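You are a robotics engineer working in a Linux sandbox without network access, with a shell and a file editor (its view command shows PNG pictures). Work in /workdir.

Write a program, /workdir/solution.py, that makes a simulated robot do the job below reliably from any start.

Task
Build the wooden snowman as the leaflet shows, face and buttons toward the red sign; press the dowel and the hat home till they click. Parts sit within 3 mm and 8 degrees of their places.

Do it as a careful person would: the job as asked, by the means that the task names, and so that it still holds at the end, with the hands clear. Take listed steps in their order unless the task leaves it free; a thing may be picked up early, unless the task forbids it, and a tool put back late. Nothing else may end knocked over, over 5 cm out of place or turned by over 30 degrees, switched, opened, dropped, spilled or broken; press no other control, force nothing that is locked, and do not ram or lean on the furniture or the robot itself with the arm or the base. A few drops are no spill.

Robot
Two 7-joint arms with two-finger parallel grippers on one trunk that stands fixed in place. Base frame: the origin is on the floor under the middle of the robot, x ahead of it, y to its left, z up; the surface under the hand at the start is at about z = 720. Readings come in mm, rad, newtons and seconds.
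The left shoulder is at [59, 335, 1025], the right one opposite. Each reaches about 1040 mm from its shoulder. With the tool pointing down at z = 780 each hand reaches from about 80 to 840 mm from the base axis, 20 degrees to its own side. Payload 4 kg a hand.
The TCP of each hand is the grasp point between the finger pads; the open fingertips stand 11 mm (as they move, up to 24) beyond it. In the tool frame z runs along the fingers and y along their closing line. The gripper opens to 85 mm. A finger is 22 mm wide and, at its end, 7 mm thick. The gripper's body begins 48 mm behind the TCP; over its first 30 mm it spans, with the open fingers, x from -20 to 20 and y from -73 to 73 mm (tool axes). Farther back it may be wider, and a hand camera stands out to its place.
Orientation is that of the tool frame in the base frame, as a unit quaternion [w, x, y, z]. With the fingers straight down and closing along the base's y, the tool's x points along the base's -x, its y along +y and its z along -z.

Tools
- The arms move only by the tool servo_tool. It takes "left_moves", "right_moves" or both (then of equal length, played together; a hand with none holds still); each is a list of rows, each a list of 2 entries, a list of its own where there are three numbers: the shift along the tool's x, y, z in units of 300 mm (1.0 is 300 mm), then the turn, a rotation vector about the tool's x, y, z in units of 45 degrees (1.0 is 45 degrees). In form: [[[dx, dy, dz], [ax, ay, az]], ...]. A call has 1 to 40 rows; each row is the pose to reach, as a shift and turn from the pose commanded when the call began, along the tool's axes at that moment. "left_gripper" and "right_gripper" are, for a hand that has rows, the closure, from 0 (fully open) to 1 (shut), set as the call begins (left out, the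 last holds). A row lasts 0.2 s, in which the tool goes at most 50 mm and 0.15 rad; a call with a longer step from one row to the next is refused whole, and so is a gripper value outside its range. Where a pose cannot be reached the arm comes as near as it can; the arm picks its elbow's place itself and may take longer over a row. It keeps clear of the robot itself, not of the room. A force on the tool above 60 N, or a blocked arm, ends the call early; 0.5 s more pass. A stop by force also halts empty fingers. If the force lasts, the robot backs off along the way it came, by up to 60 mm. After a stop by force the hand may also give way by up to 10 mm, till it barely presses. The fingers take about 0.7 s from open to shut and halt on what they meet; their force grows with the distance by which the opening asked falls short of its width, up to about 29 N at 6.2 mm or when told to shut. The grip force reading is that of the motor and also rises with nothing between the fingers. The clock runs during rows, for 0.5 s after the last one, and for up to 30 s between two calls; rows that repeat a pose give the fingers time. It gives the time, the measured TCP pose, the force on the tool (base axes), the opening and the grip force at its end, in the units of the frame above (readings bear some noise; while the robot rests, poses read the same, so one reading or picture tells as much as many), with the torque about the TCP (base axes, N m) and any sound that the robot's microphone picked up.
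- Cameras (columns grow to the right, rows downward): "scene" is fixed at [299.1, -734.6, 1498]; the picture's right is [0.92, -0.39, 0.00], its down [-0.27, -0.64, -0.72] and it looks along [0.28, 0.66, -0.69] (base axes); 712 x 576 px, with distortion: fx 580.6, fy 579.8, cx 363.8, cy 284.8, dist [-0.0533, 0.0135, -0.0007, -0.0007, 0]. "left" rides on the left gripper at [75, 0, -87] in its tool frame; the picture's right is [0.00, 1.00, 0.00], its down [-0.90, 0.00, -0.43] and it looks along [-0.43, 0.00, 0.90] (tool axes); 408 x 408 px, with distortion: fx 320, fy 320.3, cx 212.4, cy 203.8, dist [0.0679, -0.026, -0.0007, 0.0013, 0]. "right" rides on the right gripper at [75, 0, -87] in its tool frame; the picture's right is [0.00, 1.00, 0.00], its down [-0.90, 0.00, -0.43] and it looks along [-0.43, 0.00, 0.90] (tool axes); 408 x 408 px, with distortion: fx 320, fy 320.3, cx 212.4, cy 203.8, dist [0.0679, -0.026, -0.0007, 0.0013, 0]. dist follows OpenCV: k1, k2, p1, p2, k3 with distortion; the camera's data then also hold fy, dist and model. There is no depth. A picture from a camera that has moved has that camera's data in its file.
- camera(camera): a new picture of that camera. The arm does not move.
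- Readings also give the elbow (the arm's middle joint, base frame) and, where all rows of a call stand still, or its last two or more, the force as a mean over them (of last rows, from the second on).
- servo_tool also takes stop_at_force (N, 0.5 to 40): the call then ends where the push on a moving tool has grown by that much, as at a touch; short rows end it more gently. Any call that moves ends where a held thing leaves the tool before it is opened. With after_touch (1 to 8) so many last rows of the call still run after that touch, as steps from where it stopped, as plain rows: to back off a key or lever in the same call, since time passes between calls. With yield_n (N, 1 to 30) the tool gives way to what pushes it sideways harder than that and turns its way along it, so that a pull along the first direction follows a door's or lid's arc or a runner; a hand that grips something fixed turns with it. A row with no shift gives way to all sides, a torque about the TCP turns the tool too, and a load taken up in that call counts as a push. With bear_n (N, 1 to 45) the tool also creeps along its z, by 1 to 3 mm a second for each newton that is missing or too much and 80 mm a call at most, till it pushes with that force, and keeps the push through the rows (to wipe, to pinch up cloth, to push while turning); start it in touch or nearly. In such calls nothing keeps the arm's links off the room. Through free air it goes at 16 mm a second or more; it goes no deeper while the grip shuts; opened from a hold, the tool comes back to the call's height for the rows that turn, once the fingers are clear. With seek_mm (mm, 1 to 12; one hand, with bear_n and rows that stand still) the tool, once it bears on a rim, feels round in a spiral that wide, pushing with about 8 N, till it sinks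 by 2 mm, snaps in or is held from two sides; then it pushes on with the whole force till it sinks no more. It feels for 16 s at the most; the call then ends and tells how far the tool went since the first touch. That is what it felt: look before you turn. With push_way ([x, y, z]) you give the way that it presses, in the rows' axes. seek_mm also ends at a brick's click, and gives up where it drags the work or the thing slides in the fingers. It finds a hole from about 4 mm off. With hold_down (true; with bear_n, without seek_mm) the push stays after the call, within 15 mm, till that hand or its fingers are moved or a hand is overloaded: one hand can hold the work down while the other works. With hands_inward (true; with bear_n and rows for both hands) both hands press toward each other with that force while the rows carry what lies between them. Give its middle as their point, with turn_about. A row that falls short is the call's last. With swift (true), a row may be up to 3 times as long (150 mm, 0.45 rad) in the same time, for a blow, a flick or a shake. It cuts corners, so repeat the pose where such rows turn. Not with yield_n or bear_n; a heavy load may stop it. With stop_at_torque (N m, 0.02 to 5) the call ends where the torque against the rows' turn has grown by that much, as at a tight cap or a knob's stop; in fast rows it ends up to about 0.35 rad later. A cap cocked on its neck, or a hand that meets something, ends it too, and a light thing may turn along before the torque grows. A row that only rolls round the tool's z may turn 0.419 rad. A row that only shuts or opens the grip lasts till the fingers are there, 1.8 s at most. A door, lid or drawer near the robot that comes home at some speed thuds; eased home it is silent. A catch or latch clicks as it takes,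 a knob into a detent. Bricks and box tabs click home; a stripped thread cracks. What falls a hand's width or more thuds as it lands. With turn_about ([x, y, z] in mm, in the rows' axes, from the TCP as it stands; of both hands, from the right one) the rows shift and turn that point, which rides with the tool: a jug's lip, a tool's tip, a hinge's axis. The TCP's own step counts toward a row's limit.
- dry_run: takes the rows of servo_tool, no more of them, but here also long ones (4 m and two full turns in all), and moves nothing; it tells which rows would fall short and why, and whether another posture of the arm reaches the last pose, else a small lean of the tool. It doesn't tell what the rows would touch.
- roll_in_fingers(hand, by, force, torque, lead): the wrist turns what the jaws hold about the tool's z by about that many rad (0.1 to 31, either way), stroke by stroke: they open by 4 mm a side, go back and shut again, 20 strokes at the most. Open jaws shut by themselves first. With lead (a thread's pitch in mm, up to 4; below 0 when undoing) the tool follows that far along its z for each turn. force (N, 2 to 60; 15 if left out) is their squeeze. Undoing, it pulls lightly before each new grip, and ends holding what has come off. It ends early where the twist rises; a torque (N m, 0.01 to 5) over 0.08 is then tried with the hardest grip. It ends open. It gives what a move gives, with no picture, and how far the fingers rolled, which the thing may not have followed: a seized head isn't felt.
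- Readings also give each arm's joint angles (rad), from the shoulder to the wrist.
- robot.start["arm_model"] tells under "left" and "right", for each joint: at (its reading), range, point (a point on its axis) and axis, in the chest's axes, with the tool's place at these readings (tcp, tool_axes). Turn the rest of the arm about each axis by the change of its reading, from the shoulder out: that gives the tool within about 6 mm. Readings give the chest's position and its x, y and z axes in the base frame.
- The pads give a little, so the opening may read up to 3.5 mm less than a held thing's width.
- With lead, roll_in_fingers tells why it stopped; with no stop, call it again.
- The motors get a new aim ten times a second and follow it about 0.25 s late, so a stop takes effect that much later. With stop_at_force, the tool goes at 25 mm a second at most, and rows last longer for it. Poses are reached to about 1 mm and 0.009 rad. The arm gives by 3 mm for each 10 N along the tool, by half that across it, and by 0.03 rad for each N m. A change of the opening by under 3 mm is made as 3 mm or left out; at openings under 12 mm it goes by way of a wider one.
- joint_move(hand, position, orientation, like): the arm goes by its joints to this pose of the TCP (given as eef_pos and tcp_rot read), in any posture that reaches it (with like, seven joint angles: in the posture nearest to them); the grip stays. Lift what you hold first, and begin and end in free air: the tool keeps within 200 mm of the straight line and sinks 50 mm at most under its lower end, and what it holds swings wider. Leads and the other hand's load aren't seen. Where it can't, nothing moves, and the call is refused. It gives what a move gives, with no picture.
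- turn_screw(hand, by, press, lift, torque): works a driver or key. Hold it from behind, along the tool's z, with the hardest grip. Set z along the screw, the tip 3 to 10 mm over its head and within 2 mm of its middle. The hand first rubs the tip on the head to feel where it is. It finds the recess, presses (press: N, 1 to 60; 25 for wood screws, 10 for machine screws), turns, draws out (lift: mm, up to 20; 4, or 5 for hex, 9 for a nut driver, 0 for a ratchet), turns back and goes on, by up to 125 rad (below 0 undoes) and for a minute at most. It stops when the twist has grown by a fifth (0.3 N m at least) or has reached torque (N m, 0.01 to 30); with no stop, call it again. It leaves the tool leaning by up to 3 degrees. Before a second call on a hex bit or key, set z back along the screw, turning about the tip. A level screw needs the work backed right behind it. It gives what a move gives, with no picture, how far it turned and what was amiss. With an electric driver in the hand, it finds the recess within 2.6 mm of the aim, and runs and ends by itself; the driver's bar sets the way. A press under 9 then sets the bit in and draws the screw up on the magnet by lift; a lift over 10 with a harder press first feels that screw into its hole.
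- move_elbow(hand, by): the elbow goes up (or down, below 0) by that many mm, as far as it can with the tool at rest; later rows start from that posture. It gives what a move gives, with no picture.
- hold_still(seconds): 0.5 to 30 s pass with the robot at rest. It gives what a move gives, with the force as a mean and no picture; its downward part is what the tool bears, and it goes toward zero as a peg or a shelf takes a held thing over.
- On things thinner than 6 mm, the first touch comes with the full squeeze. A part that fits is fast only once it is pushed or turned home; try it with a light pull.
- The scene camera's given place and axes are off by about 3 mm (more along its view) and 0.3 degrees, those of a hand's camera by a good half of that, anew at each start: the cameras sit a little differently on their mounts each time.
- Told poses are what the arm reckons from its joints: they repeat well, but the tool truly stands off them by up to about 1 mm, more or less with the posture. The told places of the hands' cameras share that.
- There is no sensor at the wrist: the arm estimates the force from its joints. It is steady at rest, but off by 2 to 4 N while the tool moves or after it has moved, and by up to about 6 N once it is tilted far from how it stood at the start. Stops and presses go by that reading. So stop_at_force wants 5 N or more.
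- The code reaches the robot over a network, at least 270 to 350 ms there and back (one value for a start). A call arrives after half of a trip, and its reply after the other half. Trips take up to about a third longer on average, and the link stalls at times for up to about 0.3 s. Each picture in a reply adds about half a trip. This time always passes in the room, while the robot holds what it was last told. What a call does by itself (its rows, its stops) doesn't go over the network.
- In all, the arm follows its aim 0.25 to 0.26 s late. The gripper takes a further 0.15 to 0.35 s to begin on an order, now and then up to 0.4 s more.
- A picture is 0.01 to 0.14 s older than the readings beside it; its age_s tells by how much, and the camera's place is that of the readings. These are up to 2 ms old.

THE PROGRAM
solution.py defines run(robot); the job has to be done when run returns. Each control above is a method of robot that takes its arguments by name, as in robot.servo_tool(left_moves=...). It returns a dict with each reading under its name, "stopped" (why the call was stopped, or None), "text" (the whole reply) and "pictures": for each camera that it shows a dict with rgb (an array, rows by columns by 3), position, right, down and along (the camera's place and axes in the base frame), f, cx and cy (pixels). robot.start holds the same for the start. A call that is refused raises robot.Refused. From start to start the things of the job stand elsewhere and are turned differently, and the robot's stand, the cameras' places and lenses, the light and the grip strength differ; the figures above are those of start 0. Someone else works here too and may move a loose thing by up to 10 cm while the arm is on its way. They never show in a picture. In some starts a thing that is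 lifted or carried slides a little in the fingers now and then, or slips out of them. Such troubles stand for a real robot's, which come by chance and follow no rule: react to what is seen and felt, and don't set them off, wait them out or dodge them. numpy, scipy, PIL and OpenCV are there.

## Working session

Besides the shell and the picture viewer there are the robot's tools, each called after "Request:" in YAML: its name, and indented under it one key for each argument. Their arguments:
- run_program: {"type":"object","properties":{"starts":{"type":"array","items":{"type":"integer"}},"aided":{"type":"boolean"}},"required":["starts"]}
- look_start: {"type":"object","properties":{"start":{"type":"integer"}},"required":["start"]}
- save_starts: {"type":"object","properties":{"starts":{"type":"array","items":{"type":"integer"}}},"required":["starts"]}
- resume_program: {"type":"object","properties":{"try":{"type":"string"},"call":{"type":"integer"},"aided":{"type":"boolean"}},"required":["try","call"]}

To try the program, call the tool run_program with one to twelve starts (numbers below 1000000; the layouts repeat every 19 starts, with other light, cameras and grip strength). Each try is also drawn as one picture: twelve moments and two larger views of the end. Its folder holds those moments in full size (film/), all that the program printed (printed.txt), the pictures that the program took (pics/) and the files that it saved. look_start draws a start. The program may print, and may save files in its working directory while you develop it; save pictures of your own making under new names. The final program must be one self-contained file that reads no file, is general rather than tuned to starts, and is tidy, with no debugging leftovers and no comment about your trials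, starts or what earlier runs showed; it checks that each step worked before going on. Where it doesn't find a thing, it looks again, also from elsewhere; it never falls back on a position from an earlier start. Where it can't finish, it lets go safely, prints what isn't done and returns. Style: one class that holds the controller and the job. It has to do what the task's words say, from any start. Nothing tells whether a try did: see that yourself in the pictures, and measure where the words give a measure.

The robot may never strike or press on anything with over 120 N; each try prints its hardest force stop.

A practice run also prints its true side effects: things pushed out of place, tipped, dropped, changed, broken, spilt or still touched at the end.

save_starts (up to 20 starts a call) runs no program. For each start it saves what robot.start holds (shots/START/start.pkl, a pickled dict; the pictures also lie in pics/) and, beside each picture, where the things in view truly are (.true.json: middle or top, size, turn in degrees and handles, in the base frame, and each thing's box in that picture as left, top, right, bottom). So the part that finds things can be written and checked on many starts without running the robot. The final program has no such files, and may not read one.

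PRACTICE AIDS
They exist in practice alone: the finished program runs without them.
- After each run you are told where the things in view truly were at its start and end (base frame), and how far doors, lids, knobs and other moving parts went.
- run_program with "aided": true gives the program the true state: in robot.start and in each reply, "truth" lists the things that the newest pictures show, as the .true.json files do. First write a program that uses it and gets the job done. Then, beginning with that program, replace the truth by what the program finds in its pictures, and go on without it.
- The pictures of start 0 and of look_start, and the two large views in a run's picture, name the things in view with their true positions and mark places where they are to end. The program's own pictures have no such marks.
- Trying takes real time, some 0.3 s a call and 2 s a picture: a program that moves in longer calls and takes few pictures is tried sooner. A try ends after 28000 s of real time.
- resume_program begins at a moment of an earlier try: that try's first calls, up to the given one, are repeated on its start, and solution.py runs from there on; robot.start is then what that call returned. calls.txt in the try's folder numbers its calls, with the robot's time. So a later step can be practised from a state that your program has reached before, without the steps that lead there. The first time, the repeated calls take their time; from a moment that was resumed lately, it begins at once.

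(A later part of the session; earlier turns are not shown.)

```bash
cd /workdir && ls && wc -l src/*.py && cat src/a_geometry.py src/b_parts.py
```

```text
dev
pics
runs
shots
simout
solution.py
src
src_046
src_047
start0
v
   235 src/a_geometry.py
   194 src/b_parts.py
   403 src/c_vision.py
   285 src/e_motion.py
   226 src/f_look.py
   593 src/g_job.py
     4 src/z_run.py
  1940 total
"""Builds the wooden snowman of the leaflet with two arms and their hand cameras.

Lengths are in mm and angles in degrees, joint angles apart. A pose is a 4 x 4 matrix in the base frame.
Every part has its z along its bore or peg and goes home along its -z; its x is the snowman's front.
"""
import contextlib
import itertools
import math
from types import SimpleNamespace as Record

import cv2
import numpy as np
from scipy.spatial.transform import Rotation

HANDS = ('left', 'right')
OTHER = {'left': 'right', 'right': 'left'}
SIDE = {'left': 1, 'right': -1}
X, Y, Z = np.eye(3)


# ---------------------------------------------------------------- poses

def pose(at=(0, 0, 0), axes=np.eye(3)):
    result = np.eye(4)
    result[:3, :3], result[:3, 3] = axes, at
    return result


def turn(vector):
    """The pose of a turn by a rotation vector."""
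    return pose(axes=Rotation.from_rotvec(vector, degrees=True).as_matrix())


def turn_of(frame):
    return Rotation.from_matrix(frame[..., :3, :3]).as_rotvec(degrees=True)


def place(frame):
    return frame[..., :3, 3]


def inverse(frame):
    return pose(-frame[:3, :3].T @ place(frame), frame[:3, :3].T)


def carried(frame, points):
    """Points given in a frame, or in each of several, as seen from outside it."""
    return points @ np.swapaxes(frame[..., :3, :3], -1, -2) + place(frame)[..., None, :]


def moved(frame, by):
    return pose(by) @ frame


def raised(frame, height):
    return moved(frame, Z * max(0, height - place(frame)[2]))


def turned(frame, vector, about=None):
    about = place(frame) if about is None else about
    return pose(about) @ turn(vector) @ pose(-about) @ frame


def norm(vector):
    return np.linalg.norm(vector, axis=-1)


def unit(vector):
    return vector / (norm(vector)[..., None] + 1e-12)


def wrapped(angle):
    return (angle + 180) % 360 - 180


def bearing(vector):
    return math.degrees(math.atan2(vector[1], vector[0]))


def heading(azimuth, elevation=0):
    a, e = math.radians(azimuth), math.radians(elevation)
    return np.array([math.cos(a) * math.cos(e), math.sin(a) * math.cos(e), math.sin(e)])


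def swing(start, end):
    """The rotation vector of the shortest turn from one direction to another."""
    axis = np.cross(start, end)
    return unit(axis) * math.degrees(math.atan2(norm(axis), start @ end))


def along(at, z_axis, x_near=X):
    """The pose at a point with this z axis and its x axis as near as can be to x_near."""
    z_axis = unit(np.asarray(z_axis, float))
    y_axis = np.cross(z_axis, x_near)
    y_axis = unit(y_axis if norm(y_axis) > 1e-6 else np.cross(z_axis, Y))
    return pose(at, np.column_stack([np.cross(y_axis, z_axis), y_axis, z_axis]))


def line(start, end, step, laps=0):
    """Tool poses on a straight way, in steps that one row can make, with so many added rolls about the fingers."""
    lean = swing(start[:3, 2], end[:3, 2])
    roll = turn_of(inverse(turned(start, lean)) @ end)[2] + 360 * laps
    shift = place(end) - place(start)
    count = max(1, math.ceil(norm(shift) / step), math.ceil(math.hypot(norm(lean), roll) / min(8, 1 + step / 3)))
    return [moved(turned(start, lean * k), shift * k) @ turn(Z * roll * k) for k in np.arange(1, count + 1) / count]


def viewpoint(target, distance, axes, rise=8):
    """The tool pose with these axes whose camera has a point so far off, so many degrees over the picture's middle."""
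    ray = turn(Y * rise)[:3, :3] @ CAMERA_WAY
    return pose(target - axes @ (CAMERA_AT + ray * distance), axes)


DOWN = turn(Y * 180)


def tool(at, azimuth=0, tilt=0, roll=0):
    """A tool pose whose fingers lean toward an azimuth; its camera is below at roll 0 and on top at 180."""
    return pose(at) @ turn(Z * azimuth) @ turn(Y * -tilt) @ DOWN @ turn(Z * roll)


# ---------------------------------------------------------------- arm and gripper

FULL_OPENING = 85.0
CAMERA_AT = np.array([75.0, 0, -87])
CAMERA_WAY = unit(np.array([-0.43, 0, 0.903]))
EASY_JOINTS = np.array([-0.3, 0.55, -0.65, 1.45, 0.35, 1.33, 0])


def arm_of(model, chest):
    axes = unit(np.array(model['axis']) @ chest[:3, :3].T)
    cross = np.array([np.cross(np.eye(3), axis) for axis in axes])
    at_tool = chest @ pose(model['tcp'], Rotation.from_matrix(np.array(model['tool_axes']).T).as_matrix())
    return Record(zero=np.array(model['at']), limits=np.array(model['range']), axes=axes, cross=cross,
                  points=carried(chest, np.array(model['point'])), tool=at_tool)


def forward(arm, joints):
    """The tool's pose, and a point on each joint's axis with its direction, for one posture or many."""
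    batch = joints.shape[:-1]
    rotation, offset = np.broadcast_to(np.eye(3), batch + (3, 3)), np.zeros(batch + (3,))
    points, axes = np.empty(batch + (7, 3)), np.empty(batch + (7, 3))
    for i in range(7):
        points[..., i, :] = rotation @ arm.points[i] + offset
        axes[..., i, :] = rotation @ arm.axes[i]
        angle = (joints[..., i] - arm.zero[i])[..., None, None]
        cross = arm.cross[i]
        rotation = rotation @ (np.eye(3) + np.sin(angle) * cross + (1 - np.cos(angle)) * (cross @ cross))
        offset = points[..., i, :] - rotation @ arm.points[i]
    frame = np.zeros(batch + (4, 4))
    frame[..., :3, :3], frame[..., :3, 3], frame[..., 3, 3] = rotation, offset, 1
    return frame @ arm.tool, points, axes


def jacobian(frame, points, axes, length):
    levers = np.cross(axes, place(frame)[..., None, :] - points) / length
    return np.swapaxes(np.concatenate([levers, axes], -1), -1, -2)


def joint_step(arm, joints, goal, pull=0.0):
    """The least change of the joints toward a pose, drawn toward an easy posture by pull; and the miss."""
    frame, points, axes = forward(arm, joints)
    rotation = goal[..., :3, :3] @ np.swapaxes(frame[..., :3, :3], -1, -2)
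    miss = np.concatenate([(place(goal) - place(frame)) / 300, np.radians(turn_of(rotation))], -1)
    jac = jacobian(frame, points, axes, 300)
    flipped = np.swapaxes(jac, -1, -2)
    solver = flipped @ np.linalg.inv(jac @ flipped + 1e-4 * np.eye(6))
    drift = (pull * (EASY_JOINTS - joints) * [1, 1, 1, 1, 0.2, 1, 0])[..., None]
    change = (solver @ (miss[..., None] - jac @ drift) + drift)[..., 0]
    return change * np.minimum(1, 0.3 / (abs(change).max(-1, keepdims=True) + 1e-9)), norm(miss)


def joint_room(arm, joints):
    """How far the nearest joint is from its limit, the straight elbow counting as one."""
    room = np.minimum(joints - arm.limits[:, 0], arm.limits[:, 1] - joints).min(-1)
    return np.minimum(room, joints[..., 3] - 0.3)


def cramp(room):
    """The cost of working with so little room for the joints."""
    return 200 * np.maximum(0.4 - room, 0)


def postures(arm, goals):
    """An easy posture for each of the tool poses, and the room that its joints have (below 0: out of reach)."""
    goals = np.array(goals)
    joints = np.tile(EASY_JOINTS, (len(goals), 1))
    for _ in range(12):
        frame = forward(arm, joints)[0]
        roll = turn_of(np.swapaxes(frame[:, :3, :3], 1, 2) @ goals[:, :3, :3])[:, 2]
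        joints[:, 6] += np.radians(roll) * np.sign(arm.axes[6] @ arm.tool[:3, 2])
        joints += joint_step(arm, joints, goals)[0]
    for pull in [0.25] * 25 + [0] * 5:
        change, miss = joint_step(arm, joints, goals, pull)
        joints += change
    joints = np.radians(wrapped(np.degrees(joints)))
    return joints, np.where(miss < 2e-3, joint_room(arm, joints), -1)


def followed(arm, joints, path):
    """The postures by which the servo follows a path, or None where it cannot."""
    result, least = [], min(0.03, joint_room(arm, joints) - 0.01)
    for goal in path:
        for _ in range(3):
            change, miss = joint_step(arm, joints, goal)
            joints = joints + change
        if miss > 5e-3 or joint_room(arm, joints) < least:
            return None
        result.append(joints)
    return np.array(result)


def fingertip(opening):
    """How far the fingertips stand beyond the TCP."""
    return math.sqrt(57.5 ** 2 - (opening / 2 - 5.7) ** 2) - 32.8


def gripper_balls(opening):
    """Balls (x, y, z, radius) in the tool frame that cover the fingers, the gripper, its camera and the wrist."""
    tip, half = fingertip(opening), opening / 2
    balls = [(0, 0, -69, 20), (0, 0, -110, 42), (0, 0, -150, 46), (-45, 0, -115, 16), (75, 0, -87, 22),
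             (55, 0, -108, 16), (0, 0, -200, 46), (0, 0, -250, 46), (0, 0, -305, 52)]
    for side in (1, -1):
        balls += [(x, side * (half + 3.5), tip - back, 3.5) for x in (-7.5, 0, 7.5) for back in (3.5, 14, 25)]
        balls += [(0, side * (half + 13), tip - 44, 14), (0, side * (half / 2 + 26), -42, 18),
                  (0, side * (50 + half / 10), -62, 20), (0, side * 25, -69, 20), (45, side * 22, -162, 27)]
    return np.array(balls)


def arm_balls(arm, joints, in_tool):
    """The balls that cover the hand, with what it holds, and the forearm in each posture."""
    frame, points, _ = forward(arm, joints)
    share = np.linspace(0.15, 1, 6)[:, None]
    forearm = points[..., 5:6, :] * (1 - share) + points[..., 3:4, :] * share
    return np.concatenate([carried(frame, in_tool[:, :3]), forearm], -2), np.r_[in_tool[:, 3], [52] * len(share)]


# ---------------------------------------------------------------- the kit's parts

RING = np.array([heading(a) for a in np.arange(0, 360, 7.5)])
TABLE, BOARD, LEAFLET_SLANT = 720.0, 726.0, 26.0
ARM_ELEVATION, TAILS, TAILS_WIDTH = 25.0, -145.0, 20.5
SIGN_AT = pose((44, 0, 17))


def lathe(*profile):
    """Points of a convex body of revolution with these (z, radius) rings."""
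    return np.concatenate([RING * radius + Z * z for z, radius in profile])


def rod(radius, start, end, chamfer):
    return lathe((start, radius - chamfer), (start + chamfer, radius), (end - chamfer, radius),
                 (end, radius - chamfer))


def box(frame, *half):
    return carried(frame, np.array(list(itertools.product((-1, 1), repeat=3))) * half)


def mark(at, normal, radius):
    """A round dark place on a surface: a hole or a dot of paint."""
    return Record(frame=along(at, normal), radius=radius)


def dot(ball_radius, azimuth, elevation, radius):
    way = heading(azimuth, elevation)
    return mark(way * math.sqrt(ball_radius ** 2 - radius ** 2), way, radius)


def bore(half, radius):
    return [mark(Z * half, Z, radius), mark(-Z * half, -Z, radius)]


def shape(colour, radius, half, solids, marks=(), **traits):
    """A part's model. girth bounds it about its axis from wide_from on; raised is its middle's height on its rest;
    a soft part is held at a width, a round one may sit at any turn about its axis, a reversible one either way up.
    It counts as seen when the share `sure` of its outline fits."""
    usual = dict(girth=radius, wide_from=-half, width=2 * radius, raised=None, soft=False, round=False,
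                 reversible=False, shown=(-math.inf, math.inf), sure=0.5)
    return Record(colour=colour, radius=radius, half=half, solids=solids, marks=marks, **{**usual, **traits})


def ball(radius, half, dots):
    rings = [(z, math.sqrt(radius ** 2 - z ** 2)) for z in half * np.sin(np.linspace(-1, 1, 17)) / math.sin(1)]
    return shape('white', radius, half, [lathe(*rings)], bore(half, 5.65) + [dot(radius, *spot) for spot in dots],
                 round=not dots, reversible=not dots)


def twig():
    branches = [carried(along(Z * 19, (0, side * 10.5, 8)), rod(1.9, 0, 13.2, 0.4)) for side in (1, -1)]
    return shape('brown', 3.25, 32, [rod(3.25, -32.3, 31.3, 0.8)] + branches, girth=11, wide_from=17, raised=16,
                 sure=0.68)


def scarf():
    ring = lathe(*[(4 * math.sin(a), 16 + 4 * math.cos(a)) for a in np.linspace(-1.5, 1.5, 11)])
    tails = [box(turn(Z * (TAILS + a)) @ pose(X * 22), 8, 3.5, 2) for a in (13, -13)]
    return shape('red', 20, 4, [ring] + tails, bore(4, 5.5), soft=True, width=36.5)


def cut(part, low, high):
    """The stretch of a part that shows between two places on its axis."""
    solids = [np.clip(solid, (-math.inf, -math.inf, low), (math.inf, math.inf, high)) for solid in part.solids]
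    return Record(**{**vars(part), 'solids': solids, 'shown': (low + 0.1, high - 0.1)})


def squashed(part, way, width):
    """A soft part as it looks when it is squeezed to a width along a direction of its own."""
    squeeze = pose(axes=np.eye(3) + (width / (2 * part.radius) - 1) * np.outer(way, way))
    return Record(**{**vars(part), 'solids': [carried(squeeze, solid) for solid in part.solids],
                     'marks': [Record(frame=squeeze @ spot.frame, radius=spot.radius) for spot in part.marks]})


PARTS = {
    'stand': shape('wood', 52, 10, [lathe((10, 50.5))], [mark(Z * 10, Z, 5.2)]),
    'sign': shape('red', 7, 7, [box(pose(), 1.5, 24, 7)], girth=24),
    'dowel': shape('wood', 4.85, 78, [rod(4.85, -78, 78, 1)], round=True, reversible=True),
    'large ball': ball(28, 23, []),
    'buttoned ball': ball(23, 19, [(90, ARM_ELEVATION, 3.7), (-90, ARM_ELEVATION, 3.7),
                                   (0, 24, 2.5), (0, 0, 2.5), (0, -24, 2.5)]),
    'scarf': scarf(),
    'head': ball(19, 16, [(0, 0, 3.5), (24, 25, 2.0), (-24, 25, 2.0), (37, -20, 1.3), (-37, -20, 1.3),
                          (19, -32, 1.3), (-19, -32, 1.3), (0, -35, 1.3)]),
    'brim': shape('dark', 23, 2.5, [rod(23, -2.5, 2.5, 0.5)], bore(2.5, 6), raised=11.5, round=True, reversible=True),
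    'crown': shape('dark and green', 14.8, 13, [lathe((-13, 14.7), (12, 14.5), (13, 13.5))], round=True, sure=0.6),
    'nose': shape('orange', 5.5, 20, [lathe((-8.3, 5.5), (4.5, 5.5), (20.5, 1.5)), rod(3.2, -19.4, -7, 0.8)],
                  raised=16, sure=0.7),
    'left twig': twig(),
    'right twig': twig(),
}
STANDING_DOWEL, DOWEL_TOP = cut(PARTS['dowel'], -48, 80), cut(PARTS['dowel'], 58, 80)

# The leaflet's steps: the height of each stacked part over the stand's middle, and for each plugged part its host,
# the direction of its socket and how far its middle lies from the host's.
STACKED = {'dowel': 74, 'large ball': 33, 'buttoned ball': 75, 'scarf': 98, 'head': 118, 'brim': 136.5, 'crown': 152}
PLUGGED = {'nose': ('head', heading(0), 27), 'left twig': ('buttoned ball', heading(-90, ARM_ELEVATION), 40),
           'right twig': ('buttoned ball', heading(90, ARM_ELEVATION), 40)}
STEPS = [*STACKED, *PLUGGED]
HOSTS = {**dict.fromkeys(STACKED, 'dowel'), 'dowel': 'stand', **{name: entry[0] for name, entry in PLUGGED.items()}}
PRESSED, FACING, TWIGS = ('dowel', 'crown'), ('buttoned ball', 'scarf', 'head'), ('left twig', 'right twig')
SOCKET_DEPTH = 13.0

# How far a part that has a front may be turned before it is set right.
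LEEWAY = {'buttoned ball': 2.5, 'scarf': 4, 'head': 3}

# What the kit's parts rest on at first, as cylinders along each part: radius, half length and height of the middle.
RESTS = {'dowel': (12.5, 15, 15), 'brim': (18, 4.5, 4.5), 'nose': (11, 18, 8), **dict.fromkeys(TWIGS, (8, 27, 10))}


def distance_from(part, frame, points):
    """How far points lie outside the cylinders, or the ball, that hold a part."""
    local = (points - place(frame)) @ frame[:3, :3]
    out, up = norm(local[..., :2]), local[..., 2]
    gap = np.minimum(*(np.hypot(np.maximum(out - radius, 0), up - np.clip(up, low, part.half))
                       for radius, low in ((part.radius, -part.half), (part.girth, part.wide_from))))
    return np.maximum(gap, norm(local) - part.radius) if part.colour == 'white' else gap


def balls_of(part, frame):
    """Balls (x, y, z, radius) that cover a part."""
    size = min(part.girth, part.half)
    centres = RING[::6] * (part.girth - size) if part.girth > part.half else \
        np.outer(np.linspace(-1, 1, 9) * (part.half - size), Z)
    return np.column_stack([carried(frame, centres), np.full(len(centres), size)])


def solids_of(part, frame):
    return [carried(frame, solid) for solid in part.solids]


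def underside(part, frame):
    """The height of a part's lowest point."""
    return min(solid[:, 2].min() for solid in solids_of(part, frame))


def restings(name):
    """The ways in which a part may rest over the origin, the usual one first: (model, poses)."""
    part = PARTS[name]
    standing = [pose(Z * (BOARD + part.half))]

    def lying(height, yaws, slope=0):
        return [along(Z * (BOARD + height), heading(yaw, slope), Z) for yaw in yaws]
    if name in PLUGGED:
        leaning = [frame for slope in (-33, 33) for frame in lying(part.raised, range(0, 360, 10), slope)]
        return [(part, lying(height, range(0, 360, 10))) for height in (part.raised, part.radius)] + [(part, leaning)]
    return {'dowel': [(STANDING_DOWEL, standing), (part, lying(part.radius, range(0, 180, 4)))],
            'scarf': [(part, [standing[0] @ turn(Z * yaw) for yaw in range(0, 360, 15)])],
            'brim': [(part, [pose(Z * (BOARD + PARTS['brim'].raised))]), (part, standing)],
            'crown': [(part, standing), (part, lying(part.radius, range(0, 180, 15)))]}.get(name, [(part, standing)])


def righted(name, frame):
    """Of the poses in which a part looks the same, the one whose z, or for a plugged part whose x, is most up."""
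    if name == 'nose' or name in ('dowel', 'crown') and abs(frame[2, 2]) < 0.5:
        return along(place(frame), frame[:3, 2], Z)
    if name in PLUGGED:
        return frame if frame[2, 0] > 0 else frame @ turn(Z * 180)
    if frame[2, 2] < 0 and (PARTS[name].reversible or name == 'scarf'):
        return frame @ turn(heading(TAILS) * 180)
    return frame


def holds(name, on_rest, under_head):
    """The ways to take a part: (pose of the fingertips' middle in its frame, how far short of it they may stay, cost).

    A plugged part is taken with a corner of the fingertips between the posts of its rest. The nose shoots out of
    a grip on its cone, so it goes into the head only from the board, where the pads can lie flat on its thick end.
    Under the head the scarf is taken by its tails."""
    def by_corner(at, below, tilt, roll, azimuth=0):
        return along((-below, 0, at), X, -Z) @ tool((0, 0, 0), azimuth, tilt, roll) @ pose(X * (11 if roll else -11))
    if name == 'nose':
        flat = [] if on_rest else [(by_corner(19.5, 4.5, tilt, 0), 1.5, 5 - tilt) for tilt in (0, 5)]
        return flat + [(by_corner(-6, 4.5, 45, roll, azimuth), 1.5, 20) for roll in (0, 180) for azimuth in (0, 180)]
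    if name in TWIGS:
        return [(by_corner(6.3 - 3.5 * math.tan(math.radians(tilt)), 3.5, tilt, 180), 2.5, abs(tilt - 62))
                for tilt in (57, 62, 66)] + [(by_corner(4, 3.5, 0, roll), 2.5, 20) for roll in (0, 180)]
    if under_head:
        return [(tool(heading(TAILS) * 22.5 - Z * 2.5, TAILS + 180, tilt, roll) @ pose(X * (-11 if roll else 11)), 1,
                 abs(tilt - 10) + roll / 10) for tilt in (0, 5, 10, 17) for roll in (0, 180)]
    azimuths, aside = range(0, 360, 15), 5 if name in ('scarf', 'brim') else 0
    ways = [(0, tilt, 10) for tilt in range(0, 181, 15)]
    if name == 'scarf':
        azimuths = [TAILS + a + b for a in (0, 180) for b in range(-30, 31, 10)]
        ways = [(0, tilt, 10) for tilt in (0, 5, 10, 15)]
    elif name == 'dowel':
        ways = [(66, tilt, 10) for tilt in (0, 15, 30)] + [(-20, 60, 16), (-20, 75, 13), (-20, 90, 10)]
    return [(tool(Z * at, azimuth, tilt, roll) @ pose((np.sign(tilt) * (aside if roll else -aside), 0, 12)), spare,
             0.3 * min(tilt, 180 - tilt) + 10 * (roll == 0))
            for azimuth in azimuths for at, tilt, spare in ways for roll in (180, 0)]
```

```bash
cd /workdir && cat src/c_vision.py
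```

```text
# ---------------------------------------------------------------- seeing

MOUNT = pose(CAMERA_AT, np.column_stack([Y, np.cross(CAMERA_WAY, Y), CAMERA_WAY]))
BOARD_BLUE = np.array([71.0, 102.0, 141.5])
ALL_WAYS = [Z, -Z] + [heading(k * 137.508, math.degrees(math.asin(k / 450 - 1))) for k in np.arange(900) + 0.5]
FLOOR_PLAN = np.stack(np.broadcast_arrays(np.arange(300, 1000, 3.0), np.arange(-700, 700, 3.0)[:, None], 0), -1)


def project(view, points):
    local = (points - place(view.camera)) @ view.camera[:3, :3]
    x, y = np.moveaxis(local[..., :2] / np.maximum(local[..., 2:], 1), -1, 0)
    k1, k2, p1, p2, k3 = view.dist
    r = np.minimum(x * x + y * y, 2)
    radial = 1 + r * (k1 + r * (k2 + r * k3))
    bent = np.stack([x * radial + 2 * p1 * x * y + p2 * (r + 2 * x * x),
                     y * radial + p1 * (r + 2 * y * y) + 2 * p2 * x * y], -1)
    return bent * view.focal + view.centre


def rays(view, pixels):
    ideal = (np.asarray(pixels, float).reshape(-1, 1, 2) - view.centre) / view.focal
    flat = cv2.undistortPoints(ideal, np.eye(3), view.dist).reshape(-1, 2)
    return unit(np.column_stack([flat, np.ones(len(flat))]) @ view.camera[:3, :3].T)


def on_level(view, pixels, height):
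    """Where the rays through some pixels meet a level plane."""
    ways, eye = rays(view, pixels), place(view.camera)
    return eye + ways * ((height - eye[2]) / np.minimum(ways[:, 2:], -1e-3))


def sample(image, pixels):
    grid = pixels.astype(np.float32).reshape(len(pixels), -1, 2)
    return cv2.remap(image, grid, None, cv2.INTER_LINEAR).reshape(pixels.shape[:-1] + image.shape[2:])


def covered(view, solids, grow):
    """A view in which what these solids hide is marked as unseen."""
    free = view.free.copy()
    for solid in solids:
        if ((solid - place(view.camera)) @ view.camera[:3, 2]).min() > 5:
            hull = cv2.convexHull(project(view, solid).round().astype(np.int32))
            cv2.fillConvexPoly(free, hull, 0)
            cv2.polylines(free, [hull], True, 0, 2 * grow)
    return Record(**{**vars(view), 'free': free})


def finger_solids(opening):
    tip, half = fingertip(opening), opening / 2
    return [solid for side in (1, -1) for solid in (
        box(pose((0, side * (half + 3.7), tip - 19)), 11.2, 3.9, 19.2),
        box(pose((0, side * (half + 14), tip - 48)), 14, 14, 16))]


def balance(rgb, gains):
    """Gains that give the project board its own blue; the ones so far where too little of it shows.

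    Without any so far, the board is taken to be what is bluest."""
    colours = cv2.resize(rgb, (102, 102), interpolation=cv2.INTER_AREA).reshape(-1, 3).astype(float)
    so_far = colours * (1 if gains is None else gains)
    blueness = so_far[:, 2] / (so_far[:, 0] + 8)
    blue = colours[blueness > (0.85 * np.percentile(blueness, 92) if gains is None else 1.45)]
    if len(blue) < 0.08 * len(colours):
        return gains
    return BOARD_BLUE / np.median(blue[blue.sum(1) >= np.median(blue.sum(1))], axis=0)


def make_view(picture, hand, at_tool, mount, opening, gains):
    view = Record(hand=hand, tool=at_tool, camera=at_tool @ mount, dist=np.array(picture['dist'], float),
                  focal=np.array([picture['f'], picture['fy']]), centre=np.array([picture['cx'], picture['cy']]),
                  image=(picture['rgb'] * gains).astype(np.float32), maps={})
    view.free = np.pad(np.ones(np.array(view.image.shape[:2]) - 6, np.float32), 3)
    return covered(view, [carried(at_tool, solid) for solid in finger_solids(opening)], 4)


def ramp(values, none, full):
    return np.clip((values - none) / (full - none), 0, 1)


def likeness(view, colour):
    """How much each pixel has a colour, from 0 to 1."""
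    if not view.maps:
        r, g, b = np.moveaxis(cv2.GaussianBlur(view.image, (0, 0), 0.7), -1, 0)
        light = (r + g + b) / 3
        warm, rosy, sallow = np.array([r - b, r - g, g - b]) / (3 * light + 30)
        plain = ramp(abs(warm + 0.015), 0.09, 0.06)
        view.maps.update({
            'light': light,
            'white': plain * ramp(light, 85, 125),
            'paper': plain * ramp(light, 60, 80),
            'dark': ramp(light, 90, 72) * ramp(abs(warm + 0.02), 0.13, 0.09),
            'red': ramp(rosy, 0.08, 0.16) * ramp(sallow, 0.085, 0.055),
            'orange': ramp(warm, 0.1, 0.2) * ramp(rosy, 0.08, 0.13) * ramp(sallow, 0.03, 0.07),
            'brown': ramp(rosy, -0.01, 0.04) * ramp(rosy, 0.22, 0.17) * ramp(light, 130, 105),
            'wood': ramp(warm, -0.02, 0.07) * ramp(light, 60, 90) * ramp(rosy, 0.14, 0.1),
            'green': ramp(-rosy, 0.025, 0.06) * ramp(sallow, -0.01, 0.03),
            'blue': ramp(-warm, 0.1, 0.16)})
        view.maps['dark and green'] = np.maximum(view.maps['dark'], view.maps['green'])
    return view.maps[colour]


def outline(part, frame, view):
    """Points of a part that lie on its outline or on a mark's rim in a view, with their normals there."""
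    points, normals, kinds = [], [], []
    hulls = []
    for solid in part.solids:
        pixels = project(view, carried(frame, solid)).astype(np.float32)
        order = cv2.convexHull(pixels, returnPoints=False)[:, 0]
        hulls.append((solid[np.r_[order, order[0]]], pixels[np.r_[order, order[0]]]))
    for corners, pixels in hulls:
        run = np.r_[0, np.cumsum(norm(np.diff(pixels, axis=0)) + 1e-6)]
        stops = np.arange(0, run[-1], max(2.0, run[-1] / 240))
        edge = np.searchsorted(run, stops, 'right') - 1
        share = ((stops - run[edge]) / np.diff(run)[edge])[:, None]
        way = pixels[edge + 1] - pixels[edge]
        there = pixels[edge] + way * share
        on_part = corners[edge] * (1 - share) + corners[edge + 1] * share
        keep = (on_part[:, 2] > part.shown[0]) & (on_part[:, 2] < part.shown[1])
        for _, other in hulls:
            if other is not pixels:
                keep &= [cv2.pointPolygonTest(other, (float(u), float(v)), True) < -1.5 for u, v in there]
        points.append(on_part[keep])
        normals.append(unit(way[:, ::-1] * [1, -1])[keep])
        kinds.append(np.zeros(keep.sum()))
    for spot in part.marks:
        where = frame @ spot.frame
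        if where[:3, 2] @ unit(place(view.camera) - place(where)) > 0.3:
            rim = carried(spot.frame, RING[::max(1, round(5 / spot.radius))] * spot.radius)
            pixels = project(view, carried(frame, rim))
            way = np.roll(pixels, 1, 0) - np.roll(pixels, -1, 0)
            points.append(rim)
            normals.append(unit(way[:, ::-1] * [1, -1]))
            kinds.append(np.ones(len(rim)))
    return np.concatenate(points), np.concatenate(normals), np.concatenate(kinds) > 0


def edges(part, frame, view, reach):
    """The picture's edges within some pixels of the part's outline."""
    points, normals, is_mark = outline(part, frame, view)
    pixels = project(view, carried(frame, points))
    seen = sample(view.free, pixels) > 0.99
    points, normals, is_mark, pixels = points[seen], normals[seen], is_mark[seen], pixels[seen]
    if not len(points):
        return Record(view=view, points=points, normals=normals, is_mark=is_mark, pixels=pixels, tried=0)
    steps = np.arange(-reach - 1.5, reach + 1.6, 0.5)
    lines = pixels[:, None] + normals[:, None] * steps[:, None]
    sideways = normals[:, None, ::-1] * [0.8, -0.8]
    colours = sum(sample(view.image, lines + sideways * k) for k in (-1, 0, 1)) / 3
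    change = colours[:, 4:] - colours[:, :-4]
    strength = np.where(is_mark[:, None], np.maximum(change.sum(-1), 0) / math.sqrt(3), norm(change))
    offsets = steps[2:-2]
    peaks = (strength[:, 1:-1] >= strength[:, :-2]) & (strength[:, 1:-1] > strength[:, 2:])
    merit = peaks * np.sqrt(strength[:, 1:-1]) * np.exp(-0.5 * (offsets[1:-1] / reach) ** 2)
    own = sample(likeness(view, part.colour), lines)
    merit *= 0.25 + np.where(is_mark[:, None], 0, np.maximum(own[:, :-6] - own[:, 6:], 0))
    best, rows = merit.argmax(1) + 1, np.arange(len(points))
    before, top, after = (strength[rows, best + k] for k in (-1, 0, 1))
    offset = offsets[best] + 0.25 * (after - before) / np.maximum(2 * top - before - after, 1e-3)
    good = (merit.max(1) > 0) & (top > 9)
    return Record(view=view, points=points[good], normals=normals[good], is_mark=is_mark[good],
                  pixels=(pixels + normals * offset[:, None])[good], tried=len(points))


def misses(found, frame):
    """By how many pixels the edges lie outside the outline of a part at this pose."""
    return ((found.pixels - project(found.view, carried(frame, found.points))) * found.normals).sum(-1)


def nudged(frame, change, axes):
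    return moved(turned(frame, axes @ change[3:6]), axes @ change[:3])


def solve(residuals, spread, start, scale):
    """Robust least squares; each unknown is expected at zero within its spread."""
    values = np.array(start, float)
    free = np.flatnonzero(spread)
    for _ in range(3):
        now = residuals(values)
        slopes = np.column_stack([(residuals(values + 0.01 * np.eye(len(values))[i]) - now) / 0.01 for i in free])
        weighted = slopes.T / (1 + (now / scale) ** 2) ** 2
        prior = 1 / spread[free] ** 2
        values[free] -= np.linalg.solve(weighted @ slopes + np.diag(prior), weighted @ now + prior * values[free])
    return values


def fit(part, frame, views, spread, axes=np.eye(3), reaches=(9, 6, 4, 2.5, 1.5)):
    """The pose near a guess at which a part's outline meets the edges, and the share of the outline that does.

    spread tells how far the guess may be off: three shifts and three turns, along the given axes."""
    spread, change = np.r_[spread, 0.5, 0.6], np.zeros(8)
    for reach in reaches:
        found = [edges(part, nudged(frame, change, axes), view, reach) for view in views]
        if sum(len(f.points) for f in found) < 12:
            return frame, 0.0

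        def residuals(values):
            trial = nudged(frame, values, axes)
            return np.concatenate([misses(f, trial) - np.where(f.is_mark, values[7], values[6]) for f in found])
        weight = min(1, 40 * len(views) / sum(len(f.points) for f in found))
        change = solve(residuals, spread * math.sqrt(weight), change, reach * 0.7)
    return nudged(frame, change, axes), (abs(residuals(change)) < 1).sum() / sum(f.tried for f in found)


def window(image, corner, size):
    """A cut of an image that is zero beyond its border."""
    return cv2.warpAffine(image, np.float32([[1, 0, -corner[0]], [0, 1, -corner[1]]]), tuple(int(n) for n in size))


def match(part, frame, view, reach, level=True):
    """Slides a part's silhouette by up to so many pixels to where its colour lies inside and not around it.

    Gives how well it fits there (None where too little of it shows) and the pose, shifted on its level or
    else across the line of sight."""
    eye = place(view.camera)
    solids = solids_of(part, frame)[:1 if part.colour == 'orange' else None]
    if min(((solid - eye) @ view.camera[:3, 2]).min() for solid in solids) < 30:
        return None, frame
    pixels = [project(view, solid) for solid in solids]
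    band = max(3, round(4 * view.focal[0] / norm(place(frame) - eye)))
    corner = np.floor(np.concatenate(pixels).min(0)) - band - 2
    size = (np.concatenate(pixels).max(0) - corner + band + 3).astype(int)
    inside = np.zeros(size[::-1], np.float32)
    for hull in pixels:
        cv2.fillConvexPoly(inside, cv2.convexHull(((hull - corner) * 16).astype(np.int32)), 1, shift=4)
    around = cv2.dilate(inside, cv2.getStructuringElement(cv2.MORPH_ELLIPSE, (2 * band + 1,) * 2)) - inside
    free = window(view.free, corner - reach, size + 2 * reach)
    colour = window(likeness(view, part.colour), corner - reach, size + 2 * reach) * free
    seen = [cv2.matchTemplate(free, kernel, cv2.TM_CCORR) for kernel in (inside, around)]
    within, without = (cv2.matchTemplate(colour, kernel, cv2.TM_CCORR) / (area + 1)
                       for kernel, area in zip((inside, around), seen))
    shown = np.minimum(seen[0] / inside.sum(), seen[1] / around.sum() * 1.3)
    scores = (within - without) * ramp(shown, 0.1, 0.5)
    row, column = np.unravel_index(scores.argmax(), scores.shape)
    if shown[row, column] < 0.3:
        return None, frame
    pixel = project(view, place(frame)) + [column - reach, row - reach]
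    at = on_level(view, pixel, place(frame)[2]) if level else eye + rays(view, pixel) * norm(place(frame) - eye)
    return float(scores[row, column]), pose(at[0], frame[:3, :3])


def patches(part, view, height, count=6):
    """The places on a level where a view shows a patch of a part's colour and breadth."""
    depth = (place(view.camera)[2] - height) / max(0.5, -view.camera[2, 2])
    breadth = max(3.0, 2 * part.radius * view.focal[0] / depth)
    colour = likeness(view, part.colour) * view.free
    stands_out = cv2.GaussianBlur(colour, (0, 0), breadth / 4) - 1.3 * cv2.GaussianBlur(colour, (0, 0), breadth * 0.8)
    spacing = int(min(max(breadth, part.half * view.focal[0] / depth), 40)) | 1
    rows, columns = np.nonzero((stands_out >= cv2.dilate(stands_out, np.ones((spacing, spacing)))) & (stands_out > 0.04))
    order = np.argsort(-stands_out[rows, columns])[:count]
    return on_level(view, np.column_stack([columns, rows])[order], height) if len(order) else []


def agreement(part, frame, views):
    """How well some views agree that a part lies at this pose."""
    scores = [score for score, _ in (match(part, frame, view, 2) for view in views) if score is not None]
    return (sum(scores) + max(scores)) / (len(scores) + 1) if scores else 0.0


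def sightings(part, attitudes, views):
    """Where a part may lie in one of its attitudes: (score, pose), the likeliest first."""
    found = []
    for view in views:
        for at in patches(part, view, np.mean([place(frame)[2] for frame in attitudes])):
            reach = int(max(min(part.half, 55), 0.7 * part.radius) * view.focal[0] / norm(at - place(view.camera)))
            pixel = project(view, at)
            tries = [match(part, pose(on_level(view, pixel, place(frame)[2])[0], frame[:3, :3]), view, reach)
                     for frame in attitudes]
            score, frame = max(tries, key=lambda entry: entry[0] or 0)
            if (score or 0) > 0.3:
                frame = match(part, frame, view, 6)[1]
                found.append((agreement(part, frame, views), frame))
    kept = []
    for score, frame in sorted(found, key=lambda entry: -entry[0]):
        if all(norm((place(frame) - place(other))[:2]) > 20 + min(part.half / 2, 16) for _, other in kept):
            kept.append((score, frame))
    return kept


def mark_scores(part, frames, views):
    """For each pose of a ball, how much of its holes and dots falls on dark places of the pictures."""
    scores = np.zeros(len(frames))
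    for view in views:
        eye, light = place(view.camera), likeness(view, 'light')
        scale = view.focal[0] / norm(place(frames[0]) - eye)
        kernel = cv2.getStructuringElement(cv2.MORPH_ELLIPSE, (int(14 * scale) | 1,) * 2)
        dark = cv2.GaussianBlur(1 - light / (cv2.morphologyEx(light, cv2.MORPH_CLOSE, kernel) + 1), (0, 0), 0.4 * scale)
        evidence = (np.minimum(dark, 0.6) - 0.15) * view.free
        for spot in part.marks:
            points = carried(frames @ spot.frame, np.vstack([np.zeros(3), RING[::12] * 0.55 * spot.radius]))
            facing = ((frames[:, :3, :3] @ spot.frame[:3, 2]) * unit(eye - points[:, 0])).sum(-1)
            scores += sample(evidence, project(view, points)).mean(-1) * ramp(facing, 0.12, 0.45) * min(spot.radius, 3.5)
    return scores


def likeliest_turn(part, frame, views, ways):
    """The pose of a ball, its bore along one of these ways, that its marks tell; and its lead over all others.

    Where they tell nothing, it is the one most like the given pose."""
    axes = np.array([along(place(frame), way) for way in ways])
    bores = mark_scores(Record(marks=part.marks[:2]), axes, views) + 99 * (abs(axes[:, 2, 2]) > 0.9999)
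    axes = axes[np.argsort(-bores)[:26]]
    frames = (axes[:, None] @ np.array([turn(Z * yaw) for yaw in range(0, 360, 360 if part.round else 4)])).reshape(-1, 4, 4)
    scores = mark_scores(part, frames, views) + 0.4 * (abs(frames[:, 2, 2]) > 0.999)
    scores -= norm(turn_of(inverse(frame) @ frames)) / 600
    best = frames[scores.argmax()]
    alike = abs(frames[:, :3, 2] @ best[:3, 2]) > 0.9 if part.round else norm(turn_of(inverse(best) @ frames)) < 25
    return best, scores.max() - scores[~alike].max(initial=0 if len(ways) > 2 else -9)


def banded(frame, views):
    """The crown's pose with the green band at its lower end."""
    def green(end):
        band = carried(frame, RING * PARTS['crown'].radius + Z * end * 10)
        outward = RING @ frame[:3, :3].T
        return sum((sample(likeness(view, 'green') * view.free, project(view, band))
                    * ((outward * unit(place(view.camera) - band)).sum(-1) > 0.2)).sum() for view in views)
    return frame if green(-1) >= green(1) else frame @ turn(X * 180)


def forked(frame, views, ends):
    """A twig's pose, turned about its stem and with either of these ends leading, whose branches lie on brown."""
    ways = list(itertools.product(ends, range(-90, 90, 5)))
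    frames = along(place(frame), frame[:3, 2], Z) @ np.array([turn(X * end) @ turn(Z * roll) for end, roll in ways])
    points = carried(frames, np.array([(0, side * out, 19 + 0.76 * out) for side in (1, -1) for out in (5, 7, 9)]))
    scores = np.array([1.5 * (roll == 0) for _, roll in ways])
    for view in views:
        across = unit(np.cross(frame[:3, 2], place(frame) - place(view.camera)))
        beside_stem = ramp(abs((points - place(frame)) @ across), 2.5, 4.5)
        scores += (sample((likeness(view, 'brown') - 0.5) * view.free, project(view, points)) * beside_stem).sum(-1)
    return frames[scores.argmax()]


def crossing(points, views):
    """The point nearest to the lines of sight through one point for each view."""
    across = [np.eye(3) - np.outer(way, way) for way in (unit(p - place(view.camera)) for p, view in zip(points, views))]
    weights = np.array(across) + 1e-3 * np.eye(3)
    return np.linalg.solve(weights.sum(0), sum(weight @ point for weight, point in zip(weights, points)))


def recognised(part, guesses, views, spread, reach=30):
    """The best fit of a part that sets out from some guesses at its pose: (pose, share of its outline seen)."""
    tries = []
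    for guess in guesses:
        found = [(view, *match(part, guess, view, reach)) for view in views]
        found = [(view, score, place(frame)) for view, score, frame in found if score is not None]
        if found:
            seen, scores, points = zip(*found)
            tries.append((np.mean(scores), pose(crossing(points, seen), guess[:3, :3])))
    starts = [frame for score, frame in sorted(tries, key=lambda entry: -entry[0])[:3] if score > 0.3]
    fits = [(guesses[0], 0)] + [fit(part, frame, views, spread) for frame in starts + guesses * (len(guesses) == 1)]
    if len(guesses) == 1 and max(share for _, share in fits) < 0.75:
        fits += [fit(part, moved(guesses[0], 4 * way), views, spread) for way in (X, Y, -X, -Y)]
    return max(fits, key=lambda entry: entry[1])


def fitted_mount(views, stands):
    """The camera's mount, and the stand's place, at which the stand lies alike in all views."""
    found = [edges(PARTS['stand'], stand, view, 1.5) for view, stand in zip(views, stands)]
    middle = pose((*place(np.mean(stands, 0))[:2], BOARD + PARTS['stand'].half))

    def residuals(values):
        result = []
        for f, stand in zip(found, stands):
            f.view.camera = f.view.tool @ MOUNT @ nudged(pose(), values, np.eye(3))
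            gaps = misses(f, pose(place(middle) + values[6:9], stand[:3, :3])) - np.where(f.is_mark, values[10], values[9])
            result.append(gaps * np.where(f.is_mark, 0.25, 0.15))
        return np.concatenate(result)
    values = solve(residuals, np.array([1.6, 1.6, 2.5, 0.17, 0.17, 0.17, 9, 9, 0.2, 0.3, 0.6]), np.zeros(11), 10)
    return MOUNT @ nudged(pose(), values, np.eye(3)), place(middle) + values[6:9]


def from_above(views, colour, height):
    """Where on the floor plan the views show a colour at this height."""
    pixels = [project(view, FLOOR_PLAN + Z * height) for view in views]
    shown = sum(sample(likeness(view, colour) * view.free, at) for view, at in zip(views, pixels))
    return (shown > 0.5 * sum(sample(view.free, at) for view, at in zip(views, pixels)) + 0.1).astype(np.uint8)


def board_in(views):
    """The corners of the project board, or None if it is unseen."""
    blue = cv2.morphologyEx(from_above(views, 'blue', BOARD), cv2.MORPH_OPEN, np.ones((9, 9)))
    points = FLOOR_PLAN[blue > 0][:, :2].astype(np.float32)
    return cv2.boxPoints(cv2.minAreaRect(points)) if len(points) > 1000 else None


def leaflet_in(views):
    """The pose of the leaflet's sheet: at the middle of its foot, x into it, z up along it. None if unseen."""
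    xs, ys = FLOOR_PLAN[0, :, 0], FLOOR_PLAN[:, 0, 1]
    paper = cv2.morphologyEx(from_above(views, 'paper', TABLE) * (xs > 500), cv2.MORPH_OPEN, np.ones((4, 4)))
    count, labels, stats, _ = cv2.connectedComponentsWithStats(cv2.dilate(paper, np.ones((21, 1))))
    if count < 2 or stats[1:, cv2.CC_STAT_HEIGHT].max() < 80:
        return None
    sheet = (labels == 1 + stats[1:, cv2.CC_STAT_HEIGHT].argmax()) & (paper > 0)
    y, x = ys[sheet.any(1)], xs[sheet.argmax(1)][sheet.any(1)]
    slants = np.radians(np.arange(-20, 20.1, 0.5))
    depths = x - np.tan(slants)[:, None] * y
    votes = (abs(depths[:, :, None] - depths[:, None]) < 4).sum(-1)
    best, anchor = np.unravel_index(votes.argmax(), votes.shape)
    middle = np.mean(np.percentile(y[abs(depths[best] - depths[best, anchor]) < 6], [1, 99]))
    foot = (depths[best, anchor] + math.tan(slants[best]) * middle - 4, middle, TABLE)
    return pose(foot) @ turn(Z * -math.degrees(slants[best])) @ turn(Y * LEAFLET_SLANT)
```

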